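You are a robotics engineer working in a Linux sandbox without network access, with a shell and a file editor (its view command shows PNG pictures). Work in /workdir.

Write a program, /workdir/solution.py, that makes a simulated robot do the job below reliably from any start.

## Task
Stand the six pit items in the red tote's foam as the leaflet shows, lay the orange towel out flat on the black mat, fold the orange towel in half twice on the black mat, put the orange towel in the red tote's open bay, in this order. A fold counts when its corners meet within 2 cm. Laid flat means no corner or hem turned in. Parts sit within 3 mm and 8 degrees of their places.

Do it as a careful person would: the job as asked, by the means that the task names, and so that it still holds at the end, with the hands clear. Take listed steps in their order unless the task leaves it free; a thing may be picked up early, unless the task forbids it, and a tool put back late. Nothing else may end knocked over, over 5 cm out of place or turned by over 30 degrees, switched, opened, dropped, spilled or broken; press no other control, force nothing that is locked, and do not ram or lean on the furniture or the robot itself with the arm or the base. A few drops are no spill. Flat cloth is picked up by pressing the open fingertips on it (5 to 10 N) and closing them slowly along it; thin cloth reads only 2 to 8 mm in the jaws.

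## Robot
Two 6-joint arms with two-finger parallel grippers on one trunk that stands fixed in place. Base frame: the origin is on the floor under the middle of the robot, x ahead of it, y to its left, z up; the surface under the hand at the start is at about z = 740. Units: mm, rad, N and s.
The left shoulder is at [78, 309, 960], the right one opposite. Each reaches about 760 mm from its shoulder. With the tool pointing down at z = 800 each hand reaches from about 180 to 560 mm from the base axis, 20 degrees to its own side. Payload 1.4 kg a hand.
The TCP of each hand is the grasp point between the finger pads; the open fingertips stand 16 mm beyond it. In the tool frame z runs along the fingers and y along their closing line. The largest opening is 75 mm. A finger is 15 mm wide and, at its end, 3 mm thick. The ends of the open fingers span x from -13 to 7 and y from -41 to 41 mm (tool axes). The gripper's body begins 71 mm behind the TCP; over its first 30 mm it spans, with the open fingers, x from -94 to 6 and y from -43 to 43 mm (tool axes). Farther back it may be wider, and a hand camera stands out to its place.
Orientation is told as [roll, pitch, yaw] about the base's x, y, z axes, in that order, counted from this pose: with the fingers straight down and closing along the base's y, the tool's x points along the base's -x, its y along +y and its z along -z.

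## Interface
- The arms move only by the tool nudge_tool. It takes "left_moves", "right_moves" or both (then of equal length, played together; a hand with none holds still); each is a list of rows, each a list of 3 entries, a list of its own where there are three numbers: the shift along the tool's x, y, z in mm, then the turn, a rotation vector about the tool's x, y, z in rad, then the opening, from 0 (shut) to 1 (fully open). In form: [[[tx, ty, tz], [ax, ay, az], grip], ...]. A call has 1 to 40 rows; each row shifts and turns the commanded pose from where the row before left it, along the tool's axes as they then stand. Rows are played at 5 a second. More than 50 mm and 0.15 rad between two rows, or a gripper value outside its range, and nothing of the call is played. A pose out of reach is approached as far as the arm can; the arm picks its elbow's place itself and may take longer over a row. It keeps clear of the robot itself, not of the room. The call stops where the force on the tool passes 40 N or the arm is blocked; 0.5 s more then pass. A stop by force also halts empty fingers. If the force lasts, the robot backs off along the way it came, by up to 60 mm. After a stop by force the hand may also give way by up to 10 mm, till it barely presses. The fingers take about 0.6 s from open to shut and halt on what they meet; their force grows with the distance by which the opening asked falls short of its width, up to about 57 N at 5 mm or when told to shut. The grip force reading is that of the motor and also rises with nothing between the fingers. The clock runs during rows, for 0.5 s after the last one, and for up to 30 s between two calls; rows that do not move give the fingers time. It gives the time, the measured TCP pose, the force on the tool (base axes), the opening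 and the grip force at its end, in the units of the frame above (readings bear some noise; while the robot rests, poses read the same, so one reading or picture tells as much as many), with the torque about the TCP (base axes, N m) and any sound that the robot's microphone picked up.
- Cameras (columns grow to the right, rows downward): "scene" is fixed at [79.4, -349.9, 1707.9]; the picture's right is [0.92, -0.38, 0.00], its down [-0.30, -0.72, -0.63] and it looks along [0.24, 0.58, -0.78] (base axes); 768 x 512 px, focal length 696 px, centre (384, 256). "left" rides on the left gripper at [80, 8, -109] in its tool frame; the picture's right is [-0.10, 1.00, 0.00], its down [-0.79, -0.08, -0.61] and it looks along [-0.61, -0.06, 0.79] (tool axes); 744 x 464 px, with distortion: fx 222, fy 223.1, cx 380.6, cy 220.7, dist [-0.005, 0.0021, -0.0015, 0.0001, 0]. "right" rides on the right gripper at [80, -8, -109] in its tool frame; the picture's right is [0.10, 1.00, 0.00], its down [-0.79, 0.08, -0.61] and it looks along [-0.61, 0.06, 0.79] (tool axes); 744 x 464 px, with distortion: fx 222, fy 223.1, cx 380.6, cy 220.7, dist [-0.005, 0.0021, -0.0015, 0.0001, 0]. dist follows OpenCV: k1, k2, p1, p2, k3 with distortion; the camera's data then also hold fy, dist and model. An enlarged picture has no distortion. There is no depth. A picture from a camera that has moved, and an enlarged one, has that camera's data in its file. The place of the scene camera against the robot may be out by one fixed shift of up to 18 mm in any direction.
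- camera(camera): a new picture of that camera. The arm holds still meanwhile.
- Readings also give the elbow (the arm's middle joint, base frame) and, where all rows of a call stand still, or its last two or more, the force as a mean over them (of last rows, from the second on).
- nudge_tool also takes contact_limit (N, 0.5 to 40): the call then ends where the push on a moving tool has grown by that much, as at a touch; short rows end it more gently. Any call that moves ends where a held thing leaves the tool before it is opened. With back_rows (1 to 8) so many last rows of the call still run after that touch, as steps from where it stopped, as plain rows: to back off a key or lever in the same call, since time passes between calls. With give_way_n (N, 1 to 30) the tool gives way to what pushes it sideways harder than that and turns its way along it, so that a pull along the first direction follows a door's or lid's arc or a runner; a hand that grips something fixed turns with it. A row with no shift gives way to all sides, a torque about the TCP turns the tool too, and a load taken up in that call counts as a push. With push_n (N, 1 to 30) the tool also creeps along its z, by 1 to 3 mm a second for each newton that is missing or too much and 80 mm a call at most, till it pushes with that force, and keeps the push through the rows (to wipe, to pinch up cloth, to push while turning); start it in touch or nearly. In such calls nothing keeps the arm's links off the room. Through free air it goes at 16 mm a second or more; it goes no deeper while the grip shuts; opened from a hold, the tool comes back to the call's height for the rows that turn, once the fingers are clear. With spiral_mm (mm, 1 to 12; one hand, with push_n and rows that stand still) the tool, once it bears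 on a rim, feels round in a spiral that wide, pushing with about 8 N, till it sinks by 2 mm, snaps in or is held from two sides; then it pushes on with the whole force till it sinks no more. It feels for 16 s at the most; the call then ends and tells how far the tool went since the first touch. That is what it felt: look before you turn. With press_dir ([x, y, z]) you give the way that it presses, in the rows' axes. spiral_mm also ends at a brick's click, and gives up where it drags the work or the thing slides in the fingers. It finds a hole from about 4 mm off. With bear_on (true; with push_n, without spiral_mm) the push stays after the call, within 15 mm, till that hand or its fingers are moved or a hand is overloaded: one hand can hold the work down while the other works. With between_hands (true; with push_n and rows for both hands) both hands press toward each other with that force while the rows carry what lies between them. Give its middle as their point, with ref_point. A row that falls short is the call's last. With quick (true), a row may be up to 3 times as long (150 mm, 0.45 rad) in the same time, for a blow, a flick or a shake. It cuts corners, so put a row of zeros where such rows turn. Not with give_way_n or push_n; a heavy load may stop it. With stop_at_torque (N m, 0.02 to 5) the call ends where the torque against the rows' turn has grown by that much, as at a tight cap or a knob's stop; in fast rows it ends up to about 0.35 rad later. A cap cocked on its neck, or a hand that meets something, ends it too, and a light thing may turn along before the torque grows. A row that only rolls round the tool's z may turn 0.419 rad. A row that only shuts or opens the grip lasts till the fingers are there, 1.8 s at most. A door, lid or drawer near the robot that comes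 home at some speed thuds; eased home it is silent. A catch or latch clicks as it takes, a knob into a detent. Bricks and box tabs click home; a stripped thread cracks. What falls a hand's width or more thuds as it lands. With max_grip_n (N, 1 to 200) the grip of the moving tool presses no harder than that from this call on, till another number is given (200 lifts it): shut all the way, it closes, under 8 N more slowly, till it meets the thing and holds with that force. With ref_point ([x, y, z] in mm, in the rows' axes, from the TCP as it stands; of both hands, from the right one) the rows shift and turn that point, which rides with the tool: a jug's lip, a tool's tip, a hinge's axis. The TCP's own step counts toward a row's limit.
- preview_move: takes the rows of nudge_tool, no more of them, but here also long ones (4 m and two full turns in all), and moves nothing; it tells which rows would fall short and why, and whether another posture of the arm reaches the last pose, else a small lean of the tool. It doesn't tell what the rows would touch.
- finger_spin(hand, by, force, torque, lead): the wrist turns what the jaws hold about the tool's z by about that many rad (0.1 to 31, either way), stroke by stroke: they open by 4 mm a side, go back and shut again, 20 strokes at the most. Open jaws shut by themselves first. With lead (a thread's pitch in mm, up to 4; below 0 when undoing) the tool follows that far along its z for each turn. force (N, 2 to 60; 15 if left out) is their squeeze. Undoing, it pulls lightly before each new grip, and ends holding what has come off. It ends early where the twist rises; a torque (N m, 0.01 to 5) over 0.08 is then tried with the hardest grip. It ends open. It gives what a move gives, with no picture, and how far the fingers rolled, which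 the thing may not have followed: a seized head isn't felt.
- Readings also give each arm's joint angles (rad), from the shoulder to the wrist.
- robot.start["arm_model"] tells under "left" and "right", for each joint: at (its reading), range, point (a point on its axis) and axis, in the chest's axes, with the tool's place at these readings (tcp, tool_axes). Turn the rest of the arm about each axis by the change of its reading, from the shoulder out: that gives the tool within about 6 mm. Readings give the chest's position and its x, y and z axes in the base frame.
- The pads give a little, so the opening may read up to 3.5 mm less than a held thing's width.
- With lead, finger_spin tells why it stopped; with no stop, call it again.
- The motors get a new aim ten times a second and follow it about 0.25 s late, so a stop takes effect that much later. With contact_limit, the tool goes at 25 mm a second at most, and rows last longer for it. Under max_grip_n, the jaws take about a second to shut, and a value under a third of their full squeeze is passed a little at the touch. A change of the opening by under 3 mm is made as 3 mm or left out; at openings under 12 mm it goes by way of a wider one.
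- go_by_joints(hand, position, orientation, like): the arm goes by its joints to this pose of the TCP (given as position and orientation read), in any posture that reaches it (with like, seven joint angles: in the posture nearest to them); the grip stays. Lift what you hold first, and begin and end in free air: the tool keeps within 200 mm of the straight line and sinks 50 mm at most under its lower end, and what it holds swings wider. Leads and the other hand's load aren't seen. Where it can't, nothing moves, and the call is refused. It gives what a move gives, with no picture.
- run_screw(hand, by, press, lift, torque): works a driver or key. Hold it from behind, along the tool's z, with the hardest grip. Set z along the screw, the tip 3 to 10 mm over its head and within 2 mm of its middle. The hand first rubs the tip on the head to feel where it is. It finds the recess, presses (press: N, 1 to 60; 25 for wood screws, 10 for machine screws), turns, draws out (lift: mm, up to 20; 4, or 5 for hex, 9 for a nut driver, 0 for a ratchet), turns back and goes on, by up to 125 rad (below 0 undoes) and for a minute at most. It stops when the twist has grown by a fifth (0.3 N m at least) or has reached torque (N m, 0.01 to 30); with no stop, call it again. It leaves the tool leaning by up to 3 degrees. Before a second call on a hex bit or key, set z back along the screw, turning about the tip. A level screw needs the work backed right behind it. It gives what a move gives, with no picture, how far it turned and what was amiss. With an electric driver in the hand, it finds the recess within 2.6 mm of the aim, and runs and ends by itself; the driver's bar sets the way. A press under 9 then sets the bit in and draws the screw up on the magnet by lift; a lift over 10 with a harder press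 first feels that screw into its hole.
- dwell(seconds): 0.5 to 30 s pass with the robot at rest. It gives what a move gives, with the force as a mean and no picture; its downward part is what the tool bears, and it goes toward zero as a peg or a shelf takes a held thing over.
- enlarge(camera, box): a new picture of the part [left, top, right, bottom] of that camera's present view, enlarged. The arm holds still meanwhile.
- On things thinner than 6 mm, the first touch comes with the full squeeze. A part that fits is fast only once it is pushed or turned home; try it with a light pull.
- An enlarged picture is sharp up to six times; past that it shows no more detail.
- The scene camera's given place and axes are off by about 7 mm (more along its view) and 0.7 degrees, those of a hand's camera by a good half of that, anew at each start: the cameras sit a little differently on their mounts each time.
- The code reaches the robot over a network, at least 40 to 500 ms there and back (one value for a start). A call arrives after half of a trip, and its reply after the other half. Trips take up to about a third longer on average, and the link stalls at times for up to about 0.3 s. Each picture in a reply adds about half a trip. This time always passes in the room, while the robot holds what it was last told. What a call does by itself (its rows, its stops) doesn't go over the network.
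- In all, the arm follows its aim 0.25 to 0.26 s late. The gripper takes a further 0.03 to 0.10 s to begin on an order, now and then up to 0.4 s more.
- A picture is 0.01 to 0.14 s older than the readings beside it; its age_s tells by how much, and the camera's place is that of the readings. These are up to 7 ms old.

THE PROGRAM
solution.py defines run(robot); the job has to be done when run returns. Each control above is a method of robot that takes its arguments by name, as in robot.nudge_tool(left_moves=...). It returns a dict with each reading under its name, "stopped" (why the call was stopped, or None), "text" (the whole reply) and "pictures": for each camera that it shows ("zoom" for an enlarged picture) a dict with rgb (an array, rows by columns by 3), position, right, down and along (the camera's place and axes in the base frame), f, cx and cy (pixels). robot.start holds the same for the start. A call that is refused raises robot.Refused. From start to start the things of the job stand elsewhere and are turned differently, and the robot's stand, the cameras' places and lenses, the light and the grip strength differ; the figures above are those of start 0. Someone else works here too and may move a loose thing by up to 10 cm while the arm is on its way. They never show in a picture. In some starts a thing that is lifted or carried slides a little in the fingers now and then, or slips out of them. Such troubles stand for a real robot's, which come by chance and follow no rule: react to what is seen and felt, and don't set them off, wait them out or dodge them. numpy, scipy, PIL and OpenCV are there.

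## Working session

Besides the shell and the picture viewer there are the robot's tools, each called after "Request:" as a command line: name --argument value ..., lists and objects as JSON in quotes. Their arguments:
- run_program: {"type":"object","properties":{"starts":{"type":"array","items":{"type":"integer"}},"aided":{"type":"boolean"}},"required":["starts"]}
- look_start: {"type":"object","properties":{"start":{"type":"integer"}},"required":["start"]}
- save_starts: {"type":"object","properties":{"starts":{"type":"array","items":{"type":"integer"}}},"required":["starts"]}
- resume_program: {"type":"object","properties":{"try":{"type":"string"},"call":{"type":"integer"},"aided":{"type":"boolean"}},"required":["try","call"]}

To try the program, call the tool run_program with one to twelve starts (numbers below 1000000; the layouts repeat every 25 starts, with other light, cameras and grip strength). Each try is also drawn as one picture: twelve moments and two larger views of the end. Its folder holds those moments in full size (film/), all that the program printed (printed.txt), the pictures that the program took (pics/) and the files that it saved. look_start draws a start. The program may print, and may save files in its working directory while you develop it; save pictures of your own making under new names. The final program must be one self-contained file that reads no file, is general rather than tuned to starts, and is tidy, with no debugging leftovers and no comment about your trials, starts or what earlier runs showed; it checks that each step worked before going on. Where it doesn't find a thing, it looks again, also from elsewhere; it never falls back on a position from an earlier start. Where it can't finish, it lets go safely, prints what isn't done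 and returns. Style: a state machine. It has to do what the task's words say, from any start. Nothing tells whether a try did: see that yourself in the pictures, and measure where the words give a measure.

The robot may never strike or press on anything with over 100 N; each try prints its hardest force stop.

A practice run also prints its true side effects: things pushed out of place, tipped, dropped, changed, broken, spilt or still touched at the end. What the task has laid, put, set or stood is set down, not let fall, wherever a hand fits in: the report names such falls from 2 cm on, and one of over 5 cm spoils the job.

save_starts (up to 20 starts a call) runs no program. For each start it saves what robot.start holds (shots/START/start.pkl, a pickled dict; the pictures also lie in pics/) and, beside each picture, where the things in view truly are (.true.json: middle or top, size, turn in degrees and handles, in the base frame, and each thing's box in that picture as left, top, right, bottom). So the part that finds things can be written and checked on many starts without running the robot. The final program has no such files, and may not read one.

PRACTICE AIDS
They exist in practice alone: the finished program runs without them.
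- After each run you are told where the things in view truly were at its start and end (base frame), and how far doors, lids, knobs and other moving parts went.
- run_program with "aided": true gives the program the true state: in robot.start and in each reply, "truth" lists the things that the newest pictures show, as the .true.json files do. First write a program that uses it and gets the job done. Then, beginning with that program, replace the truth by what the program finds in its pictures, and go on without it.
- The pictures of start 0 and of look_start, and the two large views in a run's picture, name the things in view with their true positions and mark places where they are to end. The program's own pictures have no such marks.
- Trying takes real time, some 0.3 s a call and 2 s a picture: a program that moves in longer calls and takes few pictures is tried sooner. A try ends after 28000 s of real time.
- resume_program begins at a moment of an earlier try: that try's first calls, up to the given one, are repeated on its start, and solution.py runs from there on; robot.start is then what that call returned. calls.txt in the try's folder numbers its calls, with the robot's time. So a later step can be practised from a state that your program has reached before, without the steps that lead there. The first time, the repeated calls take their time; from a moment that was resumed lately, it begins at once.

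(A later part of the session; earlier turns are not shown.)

```bash
cd /workdir; cat src/45_cloth.py
```

```text
# ---------------------------------------------------------------- seeing and handling cloth

LONG_SIDE, SHORT_SIDE, LAYER = 400.0, 280.0, 6.0
NEAT_SIDES = (((272, 392), (296, 416)), ((132, 390), (152, 415)), ((122, 180), (152, 208)))
NEAT_CUT = [13, 32, 32]
DIAGONAL = np.hypot(LONG_SIDE, SHORT_SIDE)
TABLE_GRID = np.stack(np.meshgrid(np.arange(-194.0, 240), np.arange(-560.0, 330)), -1)
PINCH_OPENING, PINCH_PRESS_N = 52.0, 9.0
PLEAT = 11.0      # how much cloth a pinch at the hem draws in from the inner side
CUBE = np.array(list(itertools.product((0, -1, 1), repeat=3)))
WEDGE = np.array([place for place in itertools.product(np.arange(3, 25, 1.5), repeat=2) if length(place) < 25])
SMOOTH_OUT = ((3, 0, 12), (8, 0, 24), (13, 0, 36), (18, 1, 48), (20, 12, 48), (20, 30, 48))
FROM_TIPS = pose([0, 0, -FINGERTIP])
NO_POINTS = np.zeros((0, 3))


def bearing(angle):
    return np.stack([np.cos(angle), np.sin(angle)], -1)


def axes(toward):
    """The level directions along a heading and to the left of it."""
    return bearing(toward + np.array([0, np.pi / 2]))


def tilted(places, toward, tilt):
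    """Frames whose x runs toward a heading, tilted so that a tool that hangs in them points that way."""
    return pose(places, turn_about(2, toward) @ turn_about(1, -np.asarray(tilt)))


def choices(*values):
    return [grid.ravel() for grid in np.meshgrid(*values)]


def off_mat(places):
    return length(np.maximum(abs(places[..., :2]) - MAT_HALF, 0))


@dataclass
class Corner:
    """A corner of the towel's outline. Blunt is how far the cloth stays short of where its sides would meet; the doubt
    is 0 for one of the towel's own corners that lies flat, and 1 or more for the end of a fold."""
    place: np.ndarray
    inward: float
    angle: float = np.pi / 2
    blunt: float = 0.0
    doubt: float = 0.5

    def pinch_middles(self, closings):
        """For each closing direction, a place where one fingertip is well on the cloth and the other on its hem."""
        normals = bearing(self.inward + (np.pi - self.angle) / 2 * np.array([1, -1]))
        deeper = bearing(closings) @ normals.T
        deeper *= np.where(deeper.sum(-1, keepdims=True) < 0, -1, 1)
        depths = 11 + np.maximum(11 * deeper, -PINCH_OPENING / 2 * deeper)
        return self.place + depths @ np.linalg.inv(normals).T + max(self.blunt - 4, 0) * bearing(self.inward)


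def carve(pictures, points):
    """Which points are orange in all the pictures that show them, and how many pictures show each."""
    orange, views = np.ones(points.shape[:-1], bool), np.zeros(points.shape[:-1], int)
    for picture in pictures:
        pixels = picture.project(points)
        is_orange = picture.sample(picture.orange, pixels) > 0.5
        shown = picture.within(pixels) & (is_orange | (picture.sample(picture.covered, pixels) == 0))
        orange &= is_orange | ~shown
        views += shown
    return orange & (views > 0), views


class Spread:
    """What the towel covers of the table, if it is so many layers thick."""

    def __init__(self, pictures, layers=1):
        self.pictures, self.layers = pictures, layers
        orange, views = carve(pictures, at_height(TABLE_GRID, np.array([1, LAYER * layers - 1])[:, None, None]))
        orange, views = orange.all(0), views.min(0)
        cloth = cv2.morphologyEx(np.uint8(orange), cv2.MORPH_CLOSE, np.ones((5, 5)))
        contours = cv2.findContours(cloth, cv2.RETR_EXTERNAL, cv2.CHAIN_APPROX_NONE)[0]
        contour = max(contours, key=cv2.contourArea, default=np.zeros((1, 1, 2), np.int32))
        self.area = cv2.contourArea(contour)
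        if self.area < 2000:
            raise StepFailed("the towel is not in sight")
        cells = gaussian_filter1d(np.float64(contour[:, 0]), 1.5, axis=0, mode="wrap")
        way = np.cumsum(length(cells - np.roll(cells, 1, 0)))
        cells = np.column_stack([np.interp(np.arange(way[0], way[-1]), way, axis) for axis in cells.T])
        unseen = np.pad(np.uint8(views == 0)[1:-1, 1:-1], 1, constant_values=1)
        self.open_ended = cv2.dilate(unseen, np.ones((7, 7)))[tuple(np.int32(cells.round()).T[::-1])] > 0
        self.rim = cells + TABLE_GRID[0, 0]
        self.corners = self.find_corners()

    def find_corners(self):
        def along(mm):
            return np.roll(self.rim, -mm, 0)

        sides = np.stack([heading(along(26) - along(8)), heading(along(-26) - along(-8))], 1)
        angles = (sides[:, 0] - sides[:, 1]) % (2 * np.pi)
        sharpness = -((heading(along(16) - self.rim) - heading(along(-16) - self.rim)) % (2 * np.pi))
        unsure = maximum_filter1d(np.uint8(self.open_ended), 41, mode="wrap")
        peaks = (sharpness == maximum_filter1d(sharpness, 33, mode="wrap")) & (angles < 2.3) & (unsure == 0)
        corners = []
        for i in np.nonzero(peaks)[0]:
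            angle, inward = max(angles[i], 0.8), sides[i, 1] + angles[i] / 2
            normals = bearing(inward + (np.pi - angle) / 2 * np.array([-1, 1]))
            place = np.linalg.solve(normals, np.sum(normals * [along(10)[i], along(-10)[i]], 1))
            doubt = self.crookedness(i) / 0.6 + self.shading(place + WEDGE @ axes(inward - np.pi / 4)) / 0.02 - 1.5
            corners.append(Corner(place, inward, angle, length(self.rim - place).min(), max(doubt, 0)))
        return corners

    def crookedness(self, index):
        """How far the outline round one of its points strays from a right angle."""
        before, after = (np.take(self.rim, index + way * np.arange(25), 0, mode="wrap") for way in (-1, 1))
        both = np.vstack([before - before.mean(0), (after - after.mean(0)) @ axes(np.pi / 2)])
        return np.linalg.svd(both)[1][1] / np.sqrt(len(both))

    def shading(self, places):
        """How uneven the cloth's colour is at these places, beyond a steady slope of the light."""
        picture = max(self.pictures, key=lambda picture: picture.shows(picture.project(at_height(places, 5.0))).mean())
        shades = np.log(np.mean([picture.sample(picture.rgb, picture.project(at_height(places + 1.5 * step[:2], 5.0)))
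                                 for step in CUBE[::3]], 0) + 8)
        plane = at_height(places, 1.0)
        return np.std(shades - plane @ np.linalg.lstsq(plane, shades, rcond=None)[0])

    def box(self, toward):
        """Middle, heading and sides of the tightest rectangle, told along the side that is nearest to a heading."""
        middle, sides, angle = cv2.minAreaRect(np.float32(self.rim))
        quarters = round((toward - np.radians(angle)) / (np.pi / 2))
        return np.array(middle), np.radians(angle) + quarters * np.pi / 2, np.roll(sides, quarters)

    def box_corners(self, toward):
        """The corners of that rectangle: near right, near left, far right, far left."""
        middle, toward, sides = self.box(toward)
        return [Corner(middle + sides / 2 * end @ axes(toward), toward + heading(-np.array(end)))
                for end in itertools.product((-1, 1), repeat=2)]

    def is_neat(self, folds, slack=0):
        """Whether this is the full rectangle of a towel that is flat, or truly folded so many times."""
        sides = np.sort(self.box(0.0)[2])
        least, most = NEAT_SIDES[folds]
        cut = max(length(self.rim - corner.place).min() for corner in self.box_corners(0.0))
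        return (least <= sides).all() and (sides <= most).all() and cut < NEAT_CUT[folds] + slack

    def confirmed_by(self, picture):
        """The outline as one more picture trims it, if that shows the towel still in its place."""
        trimmed = Spread(self.pictures + [picture], self.layers)
        if np.sum(length(self.rim[:, None] - trimmed.rim[::5]).min(1) > 8 + 4 * self.layers) > 80:
            raise StepFailed("the towel has been moved")
        return trimmed

    def corner_like(self, corner, within):
        """This outline's corner that best answers to an expected one; that one itself if none is made out."""
        near = [each for each in self.corners
                if length(each.place - corner.place) < within and np.cos(each.inward - corner.inward) > 0.7]
        return min(near, key=lambda each: length(each.place - corner.place) + within / 3 * min(each.doubt, 1), default=corner)


class ClothHands:
    """The rig's hands at work on the towel. Poses are those of the fingertips. A hand that holds cloth is kept
    turned as it took hold, but for a bend that reach and room ask for."""

    def __init__(self, rig):
        self.rig = rig
        self.wanted, self.bend, self.flaps, self.planned = {}, {}, {}, {}

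    def tips(self, hand):
        return (self.rig.tool(hand) @ inverse(FROM_TIPS))[:3, 3]

    def span(self):
        return length(self.tips("left") - self.tips("right"))

    def flap(self, hand):
        """Where the held corner comes to lie, from the fingertips."""
        return self.wanted[hand][:2, :3] @ self.flaps[hand]

    def strain(self, hand, points):
        """How near these places of the fingertips are to the end of the arm's reach, or to a shoulder."""
        distance, other = (length((points - self.rig.root(each))[..., :2]) for each in (hand, OTHER[hand]))
        easy = np.interp(points[..., 2], (0, 25, 100, 300, 500), (580, 655, 700, 730, 690))
        return (np.maximum(distance - easy, 0) / 30) ** 3 + (np.maximum(235 - np.minimum(distance, other), 0) / 30) ** 2

    def posture(self, hand, points):
        """Rough joint angles for these places of the fingertips, with the hand leaning out as far as it has to."""
        way = points - self.rig.root(hand)
        tool, arm = WRIST_LINK + WRIST_TO_TCP[2] + FINGERTIP, UPPER_ARM + FOREARM[2]
        play = np.arccos(np.clip((length(way) ** 2 + tool ** 2 - arm ** 2) / (2 * tool * length(way)), -1, 1))
        lean = np.maximum(np.arccos(-unit(way)[..., 2]) - play, 0.3)
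        return self.rig.solve(hand, pose(points, tool_turn(heading(way), lean)) @ FROM_TIPS)[0]

    def jostle(self, places):
        """How much the arms are in each other's way with the fingertips at these places; one without a place rests."""
        rig = self.rig
        left, right = (self.posture(hand, places[hand]) if hand in places else rig.solve(hand, rig.rest_pose(hand))[0]
                       for hand in HANDS)
        return (np.maximum(50 - rig.arms_apart("left", left, right), 0) / 25) ** 2

    def awkwardness(self, hand, poses, opening):
        """How near poses bring the arm to the ends of its joints, to obstacles and to the other arm."""
        rig = self.rig
        q, margin = rig.solve(hand, poses @ FROM_TIPS)
        points, radii = rig.body(hand, q, opening + 5)
        room = np.minimum(rig.distance(points, ("towel", "table")) - 6, points[..., 2] + 100 * (radii < 1) - 4)
        crowding = rig.crowding(hand, q) if opening else 0.1 * np.maximum(25 - rig.arms_apart(hand, q, self.planned[OTHER[hand]]), 0)
        return (60 * np.maximum(0.08 - margin, 0) + 3 * np.maximum(0.25 - margin, 0)
                + 0.3 * np.maximum(radii - room, 0).max(-1) + crowding)

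    def ease(self, hand, poses, bends=np.zeros(3), steps=(0.48, 0.32, 0.16, 0.08), opening=0):
        """Bends poses as little as reach and room ask; tells them, their bends and their costs."""
        for step in steps:
            trials = bends[..., None, :] + step * CUBE + np.zeros((len(poses), 1, 1))
            turns = from_rotvec(trials.reshape(-1, 3)).reshape(len(poses), -1, 3, 3)
            bent = pose(poses[:, None, :3, 3], turns @ poses[:, None, :3, :3])
            costs = 1.5 * length(trials) ** 2 + self.awkwardness(hand, bent, opening)
            best = np.arange(len(poses)), costs.argmin(1)
            bends = trials[best]
        return bent[best], bends, costs[best]

    def view(self, place, distance):
        """An enlarged picture of the towel, from the free hand that is best placed to look at this place."""
        rig = self.rig
        hand = min(HANDS, key=lambda hand: abs(np.log(length(rig.root(hand)[:2] - place) / 400)) + NEVER * rig.holds(hand))
        if not rig.holds(OTHER[hand]):
            rig.rest(OTHER[hand])
        rig.go(hand, rig.viewpoint(hand, at_height(place, 0.0), distance, gaze=0.2), opening=0)
        if rig.width(hand) > 2 * NO_LAYER:
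            rig.load[hand] = NO_POINTS
            raise StepFailed("the towel clings to the fingers")
        return rig.look(hand, at_height(Spread([rig.look(hand)]).rim, 0.0))

    def survey(self, place, layers=1):
        """The whole outline of the towel; looks again where a part of it is hidden."""
        pictures = []
        for distance in (440, 360, 300):
            pictures.append(self.view(place, distance / layers ** 0.35))
            spread = Spread(pictures, layers)
            unknown = spread.open_ended
            for hand in filter(self.rig.holds, HANDS):
                unknown = unknown & (length(spread.rim - self.tips(hand)[:2]) > 110)
            if unknown.sum() < 12:
                break
            place = spread.rim[gaussian_filter1d(np.float32(unknown), 25, mode="wrap").argmax()]
        self.rig.blocks["towel"] = Heap(cv2.convexHull(np.float32(spread.rim))[:, 0], 40.0)
        return spread

    def pinch_pose(self, hand, corner, closing=None):
        """The best pose for pinching a corner, closing along the given heading if it can, and its cost. Fingers that
        point toward the towel's body have to turn less against the cloth when they reach out with it."""
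        rig = self.rig
        azimuth, lean = choices(np.radians(np.arange(0, 360, 10)) + (closing or 0), np.radians(np.arange(-18, 50, 6)))
        poses = pose(at_height(corner.pinch_middles(azimuth + np.pi / 2), 0.0), tool_turn(azimuth, lean))
        costs = rig.pose_costs(hand, shifted(poses @ FROM_TIPS, 8 * UP), PINCH_OPENING, spare=("towel",))
        if closing is not None:
            costs += 2 * abs(np.cos(azimuth - closing)) + 1.2 * (1 - lean * np.cos(azimuth - corner.inward))
        costs += rig.crowding(hand, rig.solve(hand, shifted(poses @ FROM_TIPS, 60 * UP))[0])
        return poses[costs.argmin()], costs.min()

    def choose_grip(self, hand, frames, opening):
        """The pose within these frames, closing along their x, that is the easiest to take in the first of them
        and to keep in the others; and its cost."""
        side, lean, yaw = map(np.radians, choices([-90, 90], np.arange(-72, 73, 6), [-24, -12, 0, 12, 24]))
        poses = pose(frames[0, :3, 3], turn_about(2, yaw) @ frames[0, :3, :3] @ tool_turn(side, lean))
        costs = self.awkwardness(hand, poses, opening) + 8 * yaw ** 2 + 0.4 * lean ** 2
        few = costs.argsort()[:20]
        grips = inverse(frames[0]) @ poses[few]
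        costs = costs[few] + sum(self.ease(hand, frame @ grips)[2] for frame in frames[1:])
        return grips[costs.argmin()], costs.min()

    def hover(self, hand, goal, opening=PINCH_OPENING):
        """Goes above a pose, more upright and nodding, so that the camera sees the mat past the fingers."""
        nod = turn_about(0, 0.65 * goal[2, 1]) @ turn_about(1, -max(0.35 + np.arcsin(goal[2, 0]), 0))
        above = shifted(goal, at_height(-70 * abs(goal[2, 1]) * goal[:2, 2], 95.0)) @ pose(np.zeros(3), nod)
        self.rig.go(hand, self.ease(hand, above[None], opening=opening)[0][0] @ FROM_TIPS, opening=opening)

    def pinch(self, hand, corner, closing=None):
        """Looks closely at a corner and pinches it; follows it if it has moved, and tries again if it escapes."""
        for _ in range(4):
            goal, cost = self.pinch_pose(hand, corner, closing)
            if cost >= NEVER:
                break
            self.hover(hand, goal)
            spread = Spread([self.rig.look(hand)])
            if length(spread.rim - corner.place).min() > corner.blunt + 10:
                corner, last = spread.corner_like(corner, 120), corner
                if corner is last:
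                    break
                continue
            corner = spread.corner_like(corner, 20)
            goal[:2, 3] = corner.pinch_middles(heading(goal[:3, 1]))
            if self.pinch_at(hand, goal):
                flap = (corner.place - goal[:2, 3]) @ goal[:2, :3]
                self.flaps[hand] = flap + [0, np.copysign(PLEAT, flap[1]), 0]
                return
        raise StepFailed(f"the {hand} hand does not get the towel's corner")

    def pinch_edge(self, corners):
        """Gets a corner into each hand, the farther one first; that hand makes room for the other."""
        rig, along = self.rig, heading(corners["left"].place - corners["right"].place)
        second, first = sorted(HANDS, key=lambda hand: length(corners[hand].place - rig.root(hand)[:2]) + NEVER * rig.holds(hand))
        if not rig.holds(first):
            self.pinch(first, corners[first], along)
        apart = self.tips(first)[:2] - corners[second].place
        if length(apart) < 170:
            aside = unit(unit(apart) + 0.5 * unit(rig.root(first) - rig.root(second))[:2])
            self.sweep({first: [at_height(np.clip(corners[second].place + 190 * aside, -MAT_HALF, MAT_HALF), 70.0)]})
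        self.pinch(second, corners[second], along)

    def poise(self, hand, goal, opening):
        """Brings the open fingers exactly over a pose."""
        self.rig.move(hand, shifted(goal @ FROM_TIPS, 40 * UP), opening=opening)
        self.rig.look(hand)
        self.rig.settle(hand, shifted(goal @ FROM_TIPS, 22 * UP), within=1.5, tries=3)

    def pinch_at(self, hand, goal):
        """Presses the open fingertips on the cloth, closes them and lifts a little; tells whether they hold a pleat."""
        rig = self.rig
        self.poise(hand, goal, PINCH_OPENING)
        touching = shifted(rig.aim[hand], (LAYER / 2 - self.tips(hand)[2]) * UP)
        down = between(rig.aim[hand], touching, 7)
        forces = PINCH_PRESS_N * np.interp(np.arange(21), (-1, 3, 16, 20), (0, 1, 1.15, 0))
        way = down + list(pressing_aims(hand, touching, forces)) + between(touching, shifted(touching, 35 * UP), 12)
        openings = np.interp(np.arange(len(way)) - len(down), (4, 15), (PINCH_OPENING, 0))
        if rig.play({hand: way}, {hand: openings}, max_grip_n=200) or rig.width(hand) < NO_LAYER:
            rig.grip(hand, PINCH_OPENING)
            rig.let_go(hand)
            return False
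        self.take_hold(hand, goal)
        return True

    def take_hold(self, hand, goal):
        """Notes that the hand has shut on the towel at a pose, and checks it."""
        self.rig.load[hand] = NO_POINTS
        self.rig.hang_free(hand)
        self.wanted[hand] = shifted(goal, self.tips(hand)[2] * UP - goal[2, 3] * UP)
        self.bend[hand], self.flaps[hand] = np.zeros((2, 3))
        self.check_holds()

    def check_holds(self):
        for hand in HANDS:
            if self.rig.load[hand] is not None and not self.rig.holds(hand):
                raise StepFailed(f"the {hand} hand does not hold the towel")

    def steer(self, ways, speed=15):
        """Takes the holding fingertips through equally many poses for each hand; tells their last poses."""
        rig, aims, last = self.rig, {hand: [] for hand in ways}, {}
        self.planned = {hand: rig.joints(hand) for hand in HANDS}
        for goals in zip(*ways.values()):
            count = max(len(between(self.wanted[hand], goal, 45, 0.25)) for hand, goal in zip(ways, goals))
            for hand, goal in zip(ways, goals):
                for share in np.arange(1, count + 1) / count:
                    wanted = twisted(self.wanted[hand], share * twist_between(self.wanted[hand], goal))
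                    (last[hand],), self.bend[hand], _ = self.ease(hand, wanted[None], self.bend[hand], (0.2, 0.08, 0.04))
                    q = solve_joints(hand, rig.calibration.reading_for(hand, last[hand] @ FROM_TIPS))[0]
                    self.planned[hand] = np.clip(q, JOINT_LOW + 0.02, JOINT_HIGH - 0.02)
                    aims[hand].append(link_frames(hand, self.planned[hand])[6])
                self.wanted[hand] = goal
        rig.pass_through(aims, speed, slack=80)
        self.check_holds()
        return last

    def sweep(self, ways, speed=35):
        """Takes the holding fingertips through places. Two hands turn with the line between them, one with its arm."""
        places = {hand: np.vstack([self.wanted[hand][:3, 3], way]) for hand, way in ways.items()}
        yaws = {hand: heading(way - places.get(OTHER[hand], self.rig.root(hand))) for hand, way in places.items()}
        return self.steer({hand: pose(way, turn_about(2, yaws[hand][1:] - yaws[hand][0]) @ self.wanted[hand][:3, :3])
                           for hand, way in ways.items()}, speed)

    def stretch(self):
        """Holds the towel up between both hands and draws it taut; tells the fingertips' distance."""
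        along = unit(self.rig.root("left") - self.rig.root("right"))
        wanted = self.span() - 70
        while wanted < DIAGONAL and self.span() > wanted - 28:
            wanted += 40 if self.span() > wanted - 18 else 22
            self.sweep({hand: [[-40, 0, 410] + SIDE[hand] * wanted / 2 * along] for hand in HANDS})
        return self.span()

    def lay(self, ways, speed=48):
        """Lets the towel hang still at the first places. Its lowest part lands briskly, or it would roll under."""
        self.sweep({hand: [at_height((self.tips(hand) + way[0]) / 2, 0.9 * max(self.tips(hand)[2], way[0, 2])), way[0]]
                    for hand, way in ways.items()})
        self.rig.call("dwell", seconds=1.0)
        self.sweep({hand: way[1:2] for hand, way in ways.items()}, speed)
        self.sweep({hand: way[2:] for hand, way in ways.items()}, speed=22)

    def slip_off(self, towards, steps):
        """Lets go in steps, each a distance toward the hand's heading, a rise and an opening; then rises clear."""
        rig = self.rig
        ahead, rise, openings = np.transpose(steps)
        shifts = {hand: at_height(ahead[:, None] * bearing(toward), rise) for hand, toward in towards.items()}
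        rig.play({hand: shifted(rig.aim[hand], shifts[hand] @ rig.calibration.base[:3, :3]) for hand in towards},
                 dict.fromkeys(towards, openings))
        for hand in towards:
            rig.load[hand], self.wanted[hand] = None, shifted(self.wanted[hand], shifts[hand][-1])
        self.sweep({hand: [self.wanted[hand][:3, 3] + (100 - rise[-1]) * UP] for hand in towards})

    def release(self, *hands):
        """Opens the fingers slowly, so that the inner one stays and the outer one strokes the corner out."""
        self.slip_off({hand: heading(self.wanted[hand][:3, 1] * self.flaps[hand][1]) for hand in hands}, SMOOTH_OUT)
```

```bash
cd /workdir; cat src/50_towel.py src/55_folding.py src/90_main.py
```

```text
# ---------------------------------------------------------------- laying the towel flat

HEM = 30.0
DEPTHS = {SHORT_SIDE: LONG_SIDE, LONG_SIDE: SHORT_SIDE, DIAGONAL: 250.0}      # how far the towel extends from such a line
BRISK = 110
SEARCH_PLACES = ((0, 0), (0, -300), (0, 220), (-150, 0))
FOR_PINCHING = np.array([(-155, -230), (165, 260)])      # lower and upper bounds of a part of the table
FOR_CLOTH = np.array([(-245, -255), (210, 300)])


def astray(places, bounds):
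    return (length(places[..., :2] - np.clip(places[..., :2], *bounds)) / 12) ** 2


@dataclass
class Edge:
    """A line on the table, or many: its middle, and the heading across it that leads away from the robot."""
    middle: np.ndarray
    away: float

    @classmethod
    def grid(cls, xs, ys, degrees):
        x, y, away = choices(xs, ys, np.radians(degrees))
        return cls(np.column_stack([x, y]), away)

    def __getitem__(self, index):
        return Edge(self.middle[index], self.away[index])

    @property
    def along(self):
        """Heading from the right hand's end to the left one's."""
        return self.away + np.pi / 2

    def mark(self, hand, span, ahead=0.0, z=0.0):
        beside = SIDE[hand] * span / 2 * bearing(self.along)
        return at_height(self.middle + beside + np.asarray(ahead)[..., None] * bearing(self.away), z)

    def marks(self, span, *steps):
        """Each hand's marks for steps given as distance beyond the line, and height."""
        return {hand: np.array([self.mark(hand, span, *step) for step in steps]) for hand in HANDS}


class Spreader:
    """States that lay the towel flat. However it is held, a corner hangs lowest, and that lies free once the towel is
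    drawn over the mat. So round by round the hands get from the heap to one corner, to two, and to those of an edge.
    Taken by the free corners of an edge, the towel is laid out toward the robot."""

    def __init__(self, rig, cloth, then):
        self.rig, self.cloth, self.then = rig, cloth, then
        self.edge = self.width = self.spread = self.corners = self.held = None
        self.kept, self.let_go = {}, []
        self.rounds = self.repeats = self.misses = 0
        self.chance = np.random.default_rng(0)
        self.turned_back = self.done = False

    def burden(self, ways):
        """How hard it is for the hands to go these ways, and how near the hem hangs to other things at their start."""
        ends = [way[0] for way in ways.values()]
        room = self.rig.distance(at_height(np.linspace(ends[0], ends[-1], 9), 45.0), ("table", "towel", "rim", "foam")).min(0)
        return sum(self.cloth.strain(hand, way).max(0) for hand, way in ways.items()) + (np.maximum(28 - room, 0) / 15) ** 2

    def begin(self):
        """Chooses which edge of the flat towel faces the robot, and where."""
        plans = []
        for away, width, depth in ((0, LONG_SIDE, SHORT_SIDE), (90, SHORT_SIDE, LONG_SIDE)):
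            lines = Edge.grid(np.arange(-40.0, 11, 5), np.arange(-40.0, 41, 5), [away])
            edges = Edge(lines.middle - (depth / 2 + 15) * bearing(lines.away), lines.away)
            costs = (self.burden(edges.marks(width - 2 * HEM, (depth + 35, depth), (HEM, 15))) + depth / 200
                     + sum((off_mat(ends).max(0) / 8) ** 2 for ends in edges.marks(width, (0, 0), (depth, 0)).values())
                     + length(lines.middle) / 30)
            plans.append((costs.min(), edges[costs.argmin()], width))
        _, self.edge, self.width = min(plans, key=lambda plan: plan[0])
        return self.inspect

    def inspect(self):
        self.misses += 1
        self.spread = self.cloth.survey(np.array(SEARCH_PLACES[(self.misses - 1) % len(SEARCH_PLACES)]))
        self.misses = 0
        slack = min(2 * self.repeats, 6)
        self.done = not self.kept and self.spread.is_neat(0, slack) and off_mat(self.spread.rim).max() < 15 + slack
        if self.done or self.rounds >= 40:
            return self.then if self.done else None
        self.rounds += 1
        return self.choose

    def choose(self):
        """Two corners if they are worth it, or else one to hang the towel from."""
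        rig, spread = self.rig, self.spread
        flat = [spread.corner_like(corner, 20) for corner in spread.box_corners(0.0) if spread.is_neat(0)]
        grasps = self.grasps([corner for corner in flat or spread.corners
                              if all(length(corner.place - kept.place) > 70 for kept in self.kept.values())])
        grasps += [(0.0, hand, corner, rig.joints(hand)) for hand, corner in self.kept.items()]
        grasps = grasps or self.grasps([Corner(place, heading(spread.rim.mean(0) - place), 2.3, 15.0, 9.0)
                                        for place in spread.rim[::60]])
        if not grasps:
            raise StepFailed("no hand reaches the towel")
        _, hand, corner, _ = min(grasps, key=lambda grasp: grasp[0] + self.risk(grasp[2]) + 2 * self.was_held(grasp[2]))
        plans = [(3 + 5 * spread.area / (LONG_SIDE * SHORT_SIDE) + self.risk(corner), self.trail, {hand: corner})]
        leftward = unit(rig.root("left") - rig.root("right"))[:2]
        for (cost, hand, left, q), (more, other, right, other_q) in itertools.product(grasps, repeat=2):
            line = left.place - right.place
            if (hand, other) == HANDS and length(line) > 70 and unit(line) @ leftward > -0.35:
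                plans.append((cost + more + self.pair_cost(left, right) + 0.03 * max(50 - rig.arms_apart(hand, q, other_q), 0),
                              self.take_pair, {hand: left, other: right}))
        _, state, self.corners = min(plans, key=lambda plan: plan[0])
        return state

    def grasps(self, corners):
        """The cost, hand, corner and posture of each pinch that can be made."""
        pinches = [(*self.cloth.pinch_pose(hand, corner), hand, corner) for hand in HANDS for corner in corners]
        return [(cost / 2, hand, corner, self.rig.solve(hand, goal @ FROM_TIPS)[0])
                for goal, cost, hand, corner in pinches if cost < NEVER]

    def risk(self, corner):
        return 3 * min(corner.doubt, 1) + 0.1 * corner.doubt + self.chance.uniform(0, 0.3 + self.rounds / 20)

    def was_held(self, corner):
        return any(length(corner.place - place) < 45 for place in self.let_go)

    def extents(self, left, right):
        """How far the towel lies beyond the line through two corners, and how far on the robot's side of it."""
        beyond = (self.spread.rim - left.place) @ axes(heading(right.place - left.place))[1]
        return beyond.max(), -beyond.min()

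    def pair_cost(self, left, right):
        """How unlike the wanted edge two corners are. It is a free hem, and shares one corner with any other line."""
        beyond, before = self.extents(left, right)
        again = self.was_held(left) + self.was_held(right)
        if self.held == self.width:
            history = (0, 1.5, 1.5 * self.turned_back + 0.7 * self.repeats)[again] + 2 * (before > beyond)
        else:
            history = (3 * bool(self.held), 0, 4)[again]
        return (self.risk(left) + self.risk(right) + min(beyond / 50, before / 50, 2) + history
                + abs(length(left.place - right.place) - self.width) / 200)

    def free_hands(self):
        """Lets go of a kept corner that is not among the chosen ones."""
        for hand, corner in self.kept.items():
            if self.corners.get(hand) is not corner:
                self.cloth.release(hand)
        self.kept = {}

    def trail(self):
        """Hangs the towel from a corner and draws it out to its length, with an end in the reach of each hand."""
        rig, cloth = self.rig, self.cloth
        (hand, corner), = self.corners.items()
        self.free_hands()
        rig.rest(OTHER[hand])
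        if not rig.holds(hand):
            cloth.pinch(hand, corner)
        steps = (-60, 470), (220, 200), (370, 25)
        lines = Edge.grid(np.arange(-120.0, 121, 20), np.arange(-200.0, 201, 20), np.arange(0, 360, 12))
        ways, ends = ({hand: lines.marks(0, *marks)[hand]} for marks in (steps, [(-10, 0), (380, 0)]))
        costs = (self.burden(ways) + astray(1.2 * ends[hand], FOR_PINCHING).max(0) + cloth.jostle(ways).max(0)
                 + np.min([cloth.strain(each, ends[hand][0]) + cloth.strain(OTHER[each], ends[hand][1]) for each in HANDS], 0))
        self.held, self.repeats = None, 0
        return self.lay_down({hand: ways[hand][:, costs.argmin()]})

    def take_pair(self):
        """Pinched cloth stays face up, so the held hem lands flat only with the towel on the side where it lay."""
        left, right = self.corners.values()
        self.free_hands()
        kept = any(map(self.rig.holds, HANDS))
        self.cloth.pinch_edge(self.corners)
        span = self.cloth.stretch()
        held = min(DEPTHS, key=lambda line: abs(line - 2.5 * HEM - span))
        self.held, self.repeats = held, (self.repeats + 1) * (held == self.held)
        beyond, before = self.extents(left, right)
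        clean = (held == self.width and not kept and max(left.doubt, right.doubt) < 1.5 and before < 35
                 and length(left.place - right.place) > self.width - 70)
        self.turned_back = not clean and (kept or beyond > before)
        return self.lay_out if clean else self.draw_out

    def draw_out(self):
        """Lays the towel down away from the robot, so that the corners that hang lowest come to lie in reach."""
        cloth, span = self.cloth, self.cloth.span() - 10
        sure = [hand for hand in HANDS if self.corners[hand].doubt < 1]
        drawn = DEPTHS[self.held] - 25 - 45 * self.turned_back + 25 * (len(sure) < 2)
        steps = (-60, drawn + 65), (0.4 * drawn, 0.55 * drawn), (drawn, 25)
        lines = Edge.grid(np.arange(-180.0, 61, 15), np.arange(-225.0, 151, 15), np.arange(-45, 121, 15))
        ways, hem = lines.marks(span, *steps), lines.marks(130 if self.held == DIAGONAL else span + 70, (0, 0))
        turn = wrap(lines.along - heading(self.rig.root("left") - self.rig.root("right")))
        costs = (self.burden(ways) + cloth.jostle(ways).max(0) + length(lines.middle - 0.85 * self.edge.middle) / 200 + (turn / 1.2) ** 4
                 + sum(astray(ways[hand][-1], FOR_PINCHING) + astray(hem[hand][0], FOR_CLOTH) for hand in HANDS))
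        if self.held == self.width or not sure:
            sequels = {(): {hand: hem[hand][0] for hand in HANDS}}
        else:
            sequels = {(hand,): {hand: ways[hand][-1], OTHER[hand]: hem[hand][0]} for hand in sure}
        totals = {keepers: costs + cloth.jostle(places) / 3 + sum(3 * self.corners[hand].doubt for hand in keepers)
                  + sum(cloth.strain(hand, place) + astray(place, FOR_PINCHING) for hand, place in places.items())
                  for keepers, places in sequels.items()}
        keepers = min(totals, key=lambda keepers: totals[keepers].min())
        return self.lay_down({hand: way[:, totals[keepers].argmin()] for hand, way in ways.items()}, keepers)

    def lay_out(self):
        """The far hem has to land beyond its place: cloth that is pushed rolls under."""
        depth = DEPTHS[self.width]
        steps = (depth + 35, depth - 15), (depth - 100, depth - 145), (HEM - 10, 22)
        return self.lay_down(self.edge.marks(self.cloth.span() - 8, *steps))

    def lay_down(self, ways, keepers=()):
        """Lays the towel along the ways and lets go, but for a corner that is needed again."""
        cloth = self.cloth
        cloth.lay(ways, BRISK)
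        places = {hand: cloth.tips(hand)[:2] + cloth.flap(hand) for hand in ways}
        self.let_go = list(places.values())
        self.kept = {hand: replace(self.corners[hand], place=places[hand], doubt=self.corners[hand].doubt + 0.2) for hand in keepers}
        cloth.release(*set(ways) - set(keepers))
        return self.inspect

    def recover(self):
        """Lowers what the hands hold onto the middle of the mat, or else where they are."""
        rig, cloth = self.rig, self.cloth
        self.held, self.kept, self.let_go = None, {}, []
        rig.blocks.pop("towel", None)
        holders = [hand for hand in HANDS if rig.holds(hand)]
        try:
            for hand in set(HANDS) - set(holders):
                rig.let_go(hand)
                rig.rest(hand)
            for hand in holders:
                cloth.take_hold(hand, rig.tool(hand) @ inverse(FROM_TIPS))
            top = max((cloth.tips(hand)[2] for hand in holders), default=0)
            if top > 70:
                beside = unit(rig.root("left") - rig.root("right")) * min(cloth.span() / 2, 110)
                cloth.sweep({hand: at_height(SIDE[hand] * beside, np.array([top, 45])) for hand in holders})
        finally:
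            for hand in holders:
                rig.let_go(hand)
        return self.inspect
# ---------------------------------------------------------------- folding the towel and stowing it

LAY_UNDER = ((-85, 280), (45, 135), (115, 80), (100, 90))
BRING_BACK = ((130, 40, 70), (100, 15, 48), (50, 0, 16))
HEM_PINCH, TWO_LAYERS = 19.0, 5.6
HEM_LANDING = np.array([-39.0, -45.0])
ARC = ((15, 50, 0), (60, 110, 0), (130, 145, -0.2), (200, 125, -0.4))
LAND = ((55, 70), (25, 48), (0, 33))
DRAGGED = 14.0      # how far the lower half follows the end that is lifted
PINCH_TILT, LANDING_TILT = 0.175, -0.44
ROLL_OUT = ((1, 0, 12), (3, 0, 24), (6, 0, 36), (12, 0, 45), (22, 2, 45), (32, 10, 45), (35, 30, 45), (30, 65, 45))
BACK_OUT = ((3, 3, 18), (6, 6, 26), (9, 9, 34), (12, 12, 42), (0, 14, 42), (-12, 22, 42), (-20, 50, 42), (-20, 80, 42))
RIDGE_OPENING, RIDGE_TILT, SCOOP_TILT = 55.0, 0.78, 1.05


class Folder:
    """States that fold the flat towel twice and put it in the bay. For the first fold it is lifted by its near hem,
    the far hem is laid down under it, and the held corners are brought back onto that. For the second, one end is
    pinched against a finger that stands on the mat, and carried over."""

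    def __init__(self, rig):
        self.rig, self.cloth = rig, ClothHands(rig)
        self.spreader = Spreader(rig, self.cloth, self.take_hem)
        self.begin = self.spreader.begin
        self.spread = self.place = self.toward = self.line = self.hand = self.grip = self.mate = None
        self.folds = 0
        self.done = False

    def undone(self):
        steps = ["lay the towel flat", "fold the towel", "fold the towel again", "put the towel in the bay"]
        return steps[self.spreader.done + self.folds + self.done:]

    @property
    def layers(self):
        return 2 ** self.folds

    def take_hem(self):
        spread, self.folds = self.spreader.spread, 0
        right, left = (spread.corner_like(corner, 20) for corner in spread.box_corners(0.0)[:2])
        self.cloth.pinch_edge({"left": left, "right": right})
        return self.lay_under

    def lay_under(self):
        """Lays the lower half down away from the robot, as well in line with the bay as the hands reach."""
        span = LONG_SIDE - sum(abs(self.cloth.flap(hand)[1]) for hand in HANDS) - 4
        lines = Edge.grid(np.arange(-150.0, -59, 5), np.arange(-25.0, 26, 5), [0])
        costs = (self.spreader.burden(lines.marks(span, *LAY_UNDER, (0, 0))) + abs(lines.middle).sum(1) / 150
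                 + sum((off_mat(lines.mark(hand, LONG_SIDE + 20)) / 12) ** 2 for hand in HANDS))
        self.line = lines[costs.argmin()]
        self.cloth.lay(self.line.marks(span, *LAY_UNDER), BRISK)
        return self.bring_back

    def bring_back(self):
        """Brings the held corners down on the lower ones, which are looked at anew on the way."""
        rig, cloth = self.rig, self.cloth
        mates = {hand: Corner(self.line.mark(hand, LONG_SIDE)[:2], -SIDE[hand] * np.pi / 4) for hand in HANDS}
        for within, short, z in BRING_BACK:
            mates = {hand: Spread([rig.look(hand)]).corner_like(mate, within) for hand, mate in mates.items()}
            last = cloth.sweep({hand: [at_height(mate.place - cloth.flap(hand) + [short, 0], z)] for hand, mate in mates.items()},
                               speed=12)
        for hand in HANDS:
            rig.settle(hand, last[hand] @ FROM_TIPS, within=3, tries=1)
        cloth.release(*HANDS)
        self.place, self.folds = sum(mate.place for mate in mates.values()) / 2 + [SHORT_SIDE / 4, 0], 1
        return self.check_folds

    def check_folds(self):
        """A fold whose corners do not meet has a larger outline than it should."""
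        self.spread = self.cloth.survey(self.place, self.layers)
        self.place, self.toward, _ = self.spread.box(np.pi / 2)
        if not self.spread.is_neat(self.folds):
            self.folds = 0
            raise StepFailed("the corners of the fold do not meet")
        return self.take_ridge if self.folds == 2 else self.take_end

    def choose_hand(self, frames, opening):
        """Takes the hand for which the way through the frames is easier over the first, and looks at the towel again."""
        grips = {hand: self.cloth.choose_grip(hand, np.array(frames), opening) for hand in HANDS}
        self.hand = min(HANDS, key=lambda hand: grips[hand][1])
        self.grip = grips[self.hand][0]
        self.rig.rest(OTHER[self.hand])
        self.cloth.hover(self.hand, frames[0] @ self.grip, opening)
        self.spread = self.spread.confirmed_by(self.rig.look(self.hand))
        return self.hand

    def end_frame(self, through, ahead, z, tilt):
        """A frame by the towel's end that is nearer to the tote, on the line along the towel through a place."""
        along, beside = axes(self.toward) @ (self.spread.rim - through).T
        end = np.percentile(along[abs(beside) < 18], 15)
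        return tilted(at_height(through + (end + ahead) * bearing(self.toward), z), self.toward, tilt)

    def take_end(self):
        cloth = self.cloth
        corner, mate = (self.spread.corner_like(corner, 25) for corner in self.spread.box_corners(self.toward)[1::2])
        self.mate = replace(mate, place=mate.place - DRAGGED * bearing(self.toward))
        through, landing = [corner.place, self.mate.place] + HEM_LANDING @ axes(self.toward)
        hand = self.choose_hand([self.end_frame(through, HEM_PINCH, 0, PINCH_TILT),
                                 tilted(at_height(landing, 35), self.toward, LANDING_TILT)], PINCH_OPENING)
        if not cloth.pinch_at(hand, self.end_frame(through, HEM_PINCH, 0, PINCH_TILT) @ self.grip):
            raise StepFailed("the fingers did not get the towel's end")
        if self.rig.width(hand) < TWO_LAYERS:
            cloth.sweep({hand: [at_height(cloth.wanted[hand][:2, 3], 18)]}, speed=10)
            cloth.slip_off({hand: self.toward + np.pi}, SMOOTH_OUT)
            raise StepFailed("the fingers got only the upper layer")
        return self.carry_over

    def carry_over(self):
        """Brings the held end down on the other one, which is looked at anew on the way, and lets it roll out."""
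        rig, cloth, hand = self.rig, self.cloth, self.hand
        ahead, z, tilt = np.transpose(ARC)
        places = at_height(cloth.tips(hand)[:2] + ahead[:, None] * bearing(self.toward), z)
        cloth.steer({hand: tilted(places, self.toward, tilt) @ self.grip})
        for short, z in LAND:
            self.mate = Spread([rig.look(hand)], self.layers).corner_like(self.mate, 25)
            place = at_height(self.mate.place + (HEM_LANDING - [short, 0]) @ axes(self.toward), z)
            last = cloth.steer({hand: [tilted(place, self.toward, LANDING_TILT) @ self.grip]}, speed=12)
        rig.settle(hand, last[hand] @ FROM_TIPS, within=2, tries=2)
        cloth.slip_off({hand: self.toward}, ROLL_OUT)
        self.place, self.folds = self.mate.place - [95, 65] @ axes(self.toward), 2
        return self.check_folds

    def way_to_bay(self):
        """Frames that draw the package by its ridge over the rim and to the far end of the bay."""
        bay = self.rig.calibration.tote @ flat_pose(*BAY_MIDDLE, np.pi / 2)
        return bay @ tilted([(240, 0, 40), (180, 0, 62), (60, 0, 62), (-30, 0, 50), (-72, 0, 30), (-72, 0, 16)], 0.0, RIDGE_TILT)

    def ridge_frame(self):
        """Where the open fingertips are when the lower one lies under the bulge of the second fold."""
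        return self.end_frame(self.place, *RIDGE_OPENING / 2 * bearing(SCOOP_TILT), SCOOP_TILT)

    def take_ridge(self):
        """Slides one finger along the mat up to the ridge and closes the other down on it."""
        rig, cloth = self.rig, self.cloth
        hand = self.choose_hand([self.ridge_frame(), *self.way_to_bay()[1::2]], RIDGE_OPENING)
        goal, back = self.ridge_frame() @ self.grip, at_height(-22 * bearing(self.toward), 0.0)
        cloth.poise(hand, shifted(goal, back), RIDGE_OPENING)
        rig.lower(hand, shifted(goal @ FROM_TIPS, back - 3 * UP))
        rig.shift(hand, -1.5 * back, speed=6)
        openings = np.linspace(RIDGE_OPENING, 0, 10)[[*range(1, 10), -1, -1]]
        to_lower_finger = -np.sign(goal[2, 1]) * goal[:3, 1] @ rig.calibration.base[:3, :3]
        rig.play({hand: shifted(rig.aim[hand], (RIDGE_OPENING - openings)[:, None] / 2 * to_lower_finger)}, {hand: openings})
        rig.shift(hand, back + 40 * UP, speed=12)
        cloth.take_hold(hand, goal)
        return self.draw_into_bay

    def draw_into_bay(self):
        self.cloth.steer({self.hand: self.way_to_bay()[:2] @ self.grip})
        self.rig.look(self.hand)
        frames = self.way_to_bay()
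        self.cloth.steer({self.hand: frames[2:] @ self.grip})
        toward = heading(frames[-1, :3, 0])
        self.cloth.slip_off({self.hand: toward}, BACK_OUT)
        self.place = frames[-1, :2, 3] + 75 * bearing(toward)
        return self.check_bay

    def check_bay(self):
        rig = self.rig
        rig.blocks.pop("towel", None)
        self.spread = self.cloth.survey(self.place, self.layers)
        rim = carry(inverse(rig.calibration.tote), at_height(self.spread.rim, 0.0))[:, :2]
        if (abs(rim - BAY_MIDDLE) > BAY_HALF + 5).any():
            raise StepFailed("the towel is not all in the bay")
        self.done = True
        return None

    def recover(self):
        state = self.spreader.recover()
        return self.check_folds if self.folds else state
# ---------------------------------------------------------------- the state machine

class Settler:
    """States that find the mat and the tote and calibrate the hands' cameras."""

    def __init__(self, rig):
        self.rig = rig
        self.done = False

    def undone(self):
        return [] if self.done else ["find the mat and the tote"]

    def begin(self):
        rig = self.rig
        if not rig.calibrate([rig.snapshot(camera) for camera in ("scene",) + HANDS]):
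            raise StepFailed("no picture shows the mat and the tote")
        return self.look_at_fingers

    def look_at_fingers(self):
        rig = self.rig
        for hand in HANDS:
            tips = np.vstack([finger_points(rig.width(hand), side)[:24] for side in (1, -1)])
            rig.calibration.see_fingers(rig.look(hand, carry(rig.tool(hand), tips)), rig.width(hand))
        self.done = True
        return None

    def recover(self):
        """Raises the hands a little, for another view."""
        rig = self.rig
        rig.play({hand: between(rig.aim[hand], shifted(rig.aim[hand], 40 * UP), 20) for hand in HANDS})
        return self.begin


def run_states(machine, patience):
    """Steps through a machine's states; after a failed step it goes on with the machine's recovery."""
    state = machine.begin
    while state is not None and patience > 0:
        try:
            state = state()
        except StepFailed as failure:
            print(f"Setback: {failure}.")
            state, patience = machine.recover, patience - 1


def free_hands(rig):
    for hand in HANDS if rig.calibration is not None else ():
        try:
            rig.let_go(hand)
        except StepFailed as failure:
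            print(f"Setback: {failure}.")


def run(robot):
    rig = Rig(robot)
    machines = [(Settler(rig), 4), (Packer(rig), 30), (Folder(rig), 20)]
    for machine, patience in machines:
        run_states(machine, patience)
        if machine.undone():
            free_hands(rig)
            break
    undone = [step for machine, _ in machines for step in machine.undone()]
    print("Not done: " + "; ".join(undone) + "." if undone else "The pit kit is packed.")
```

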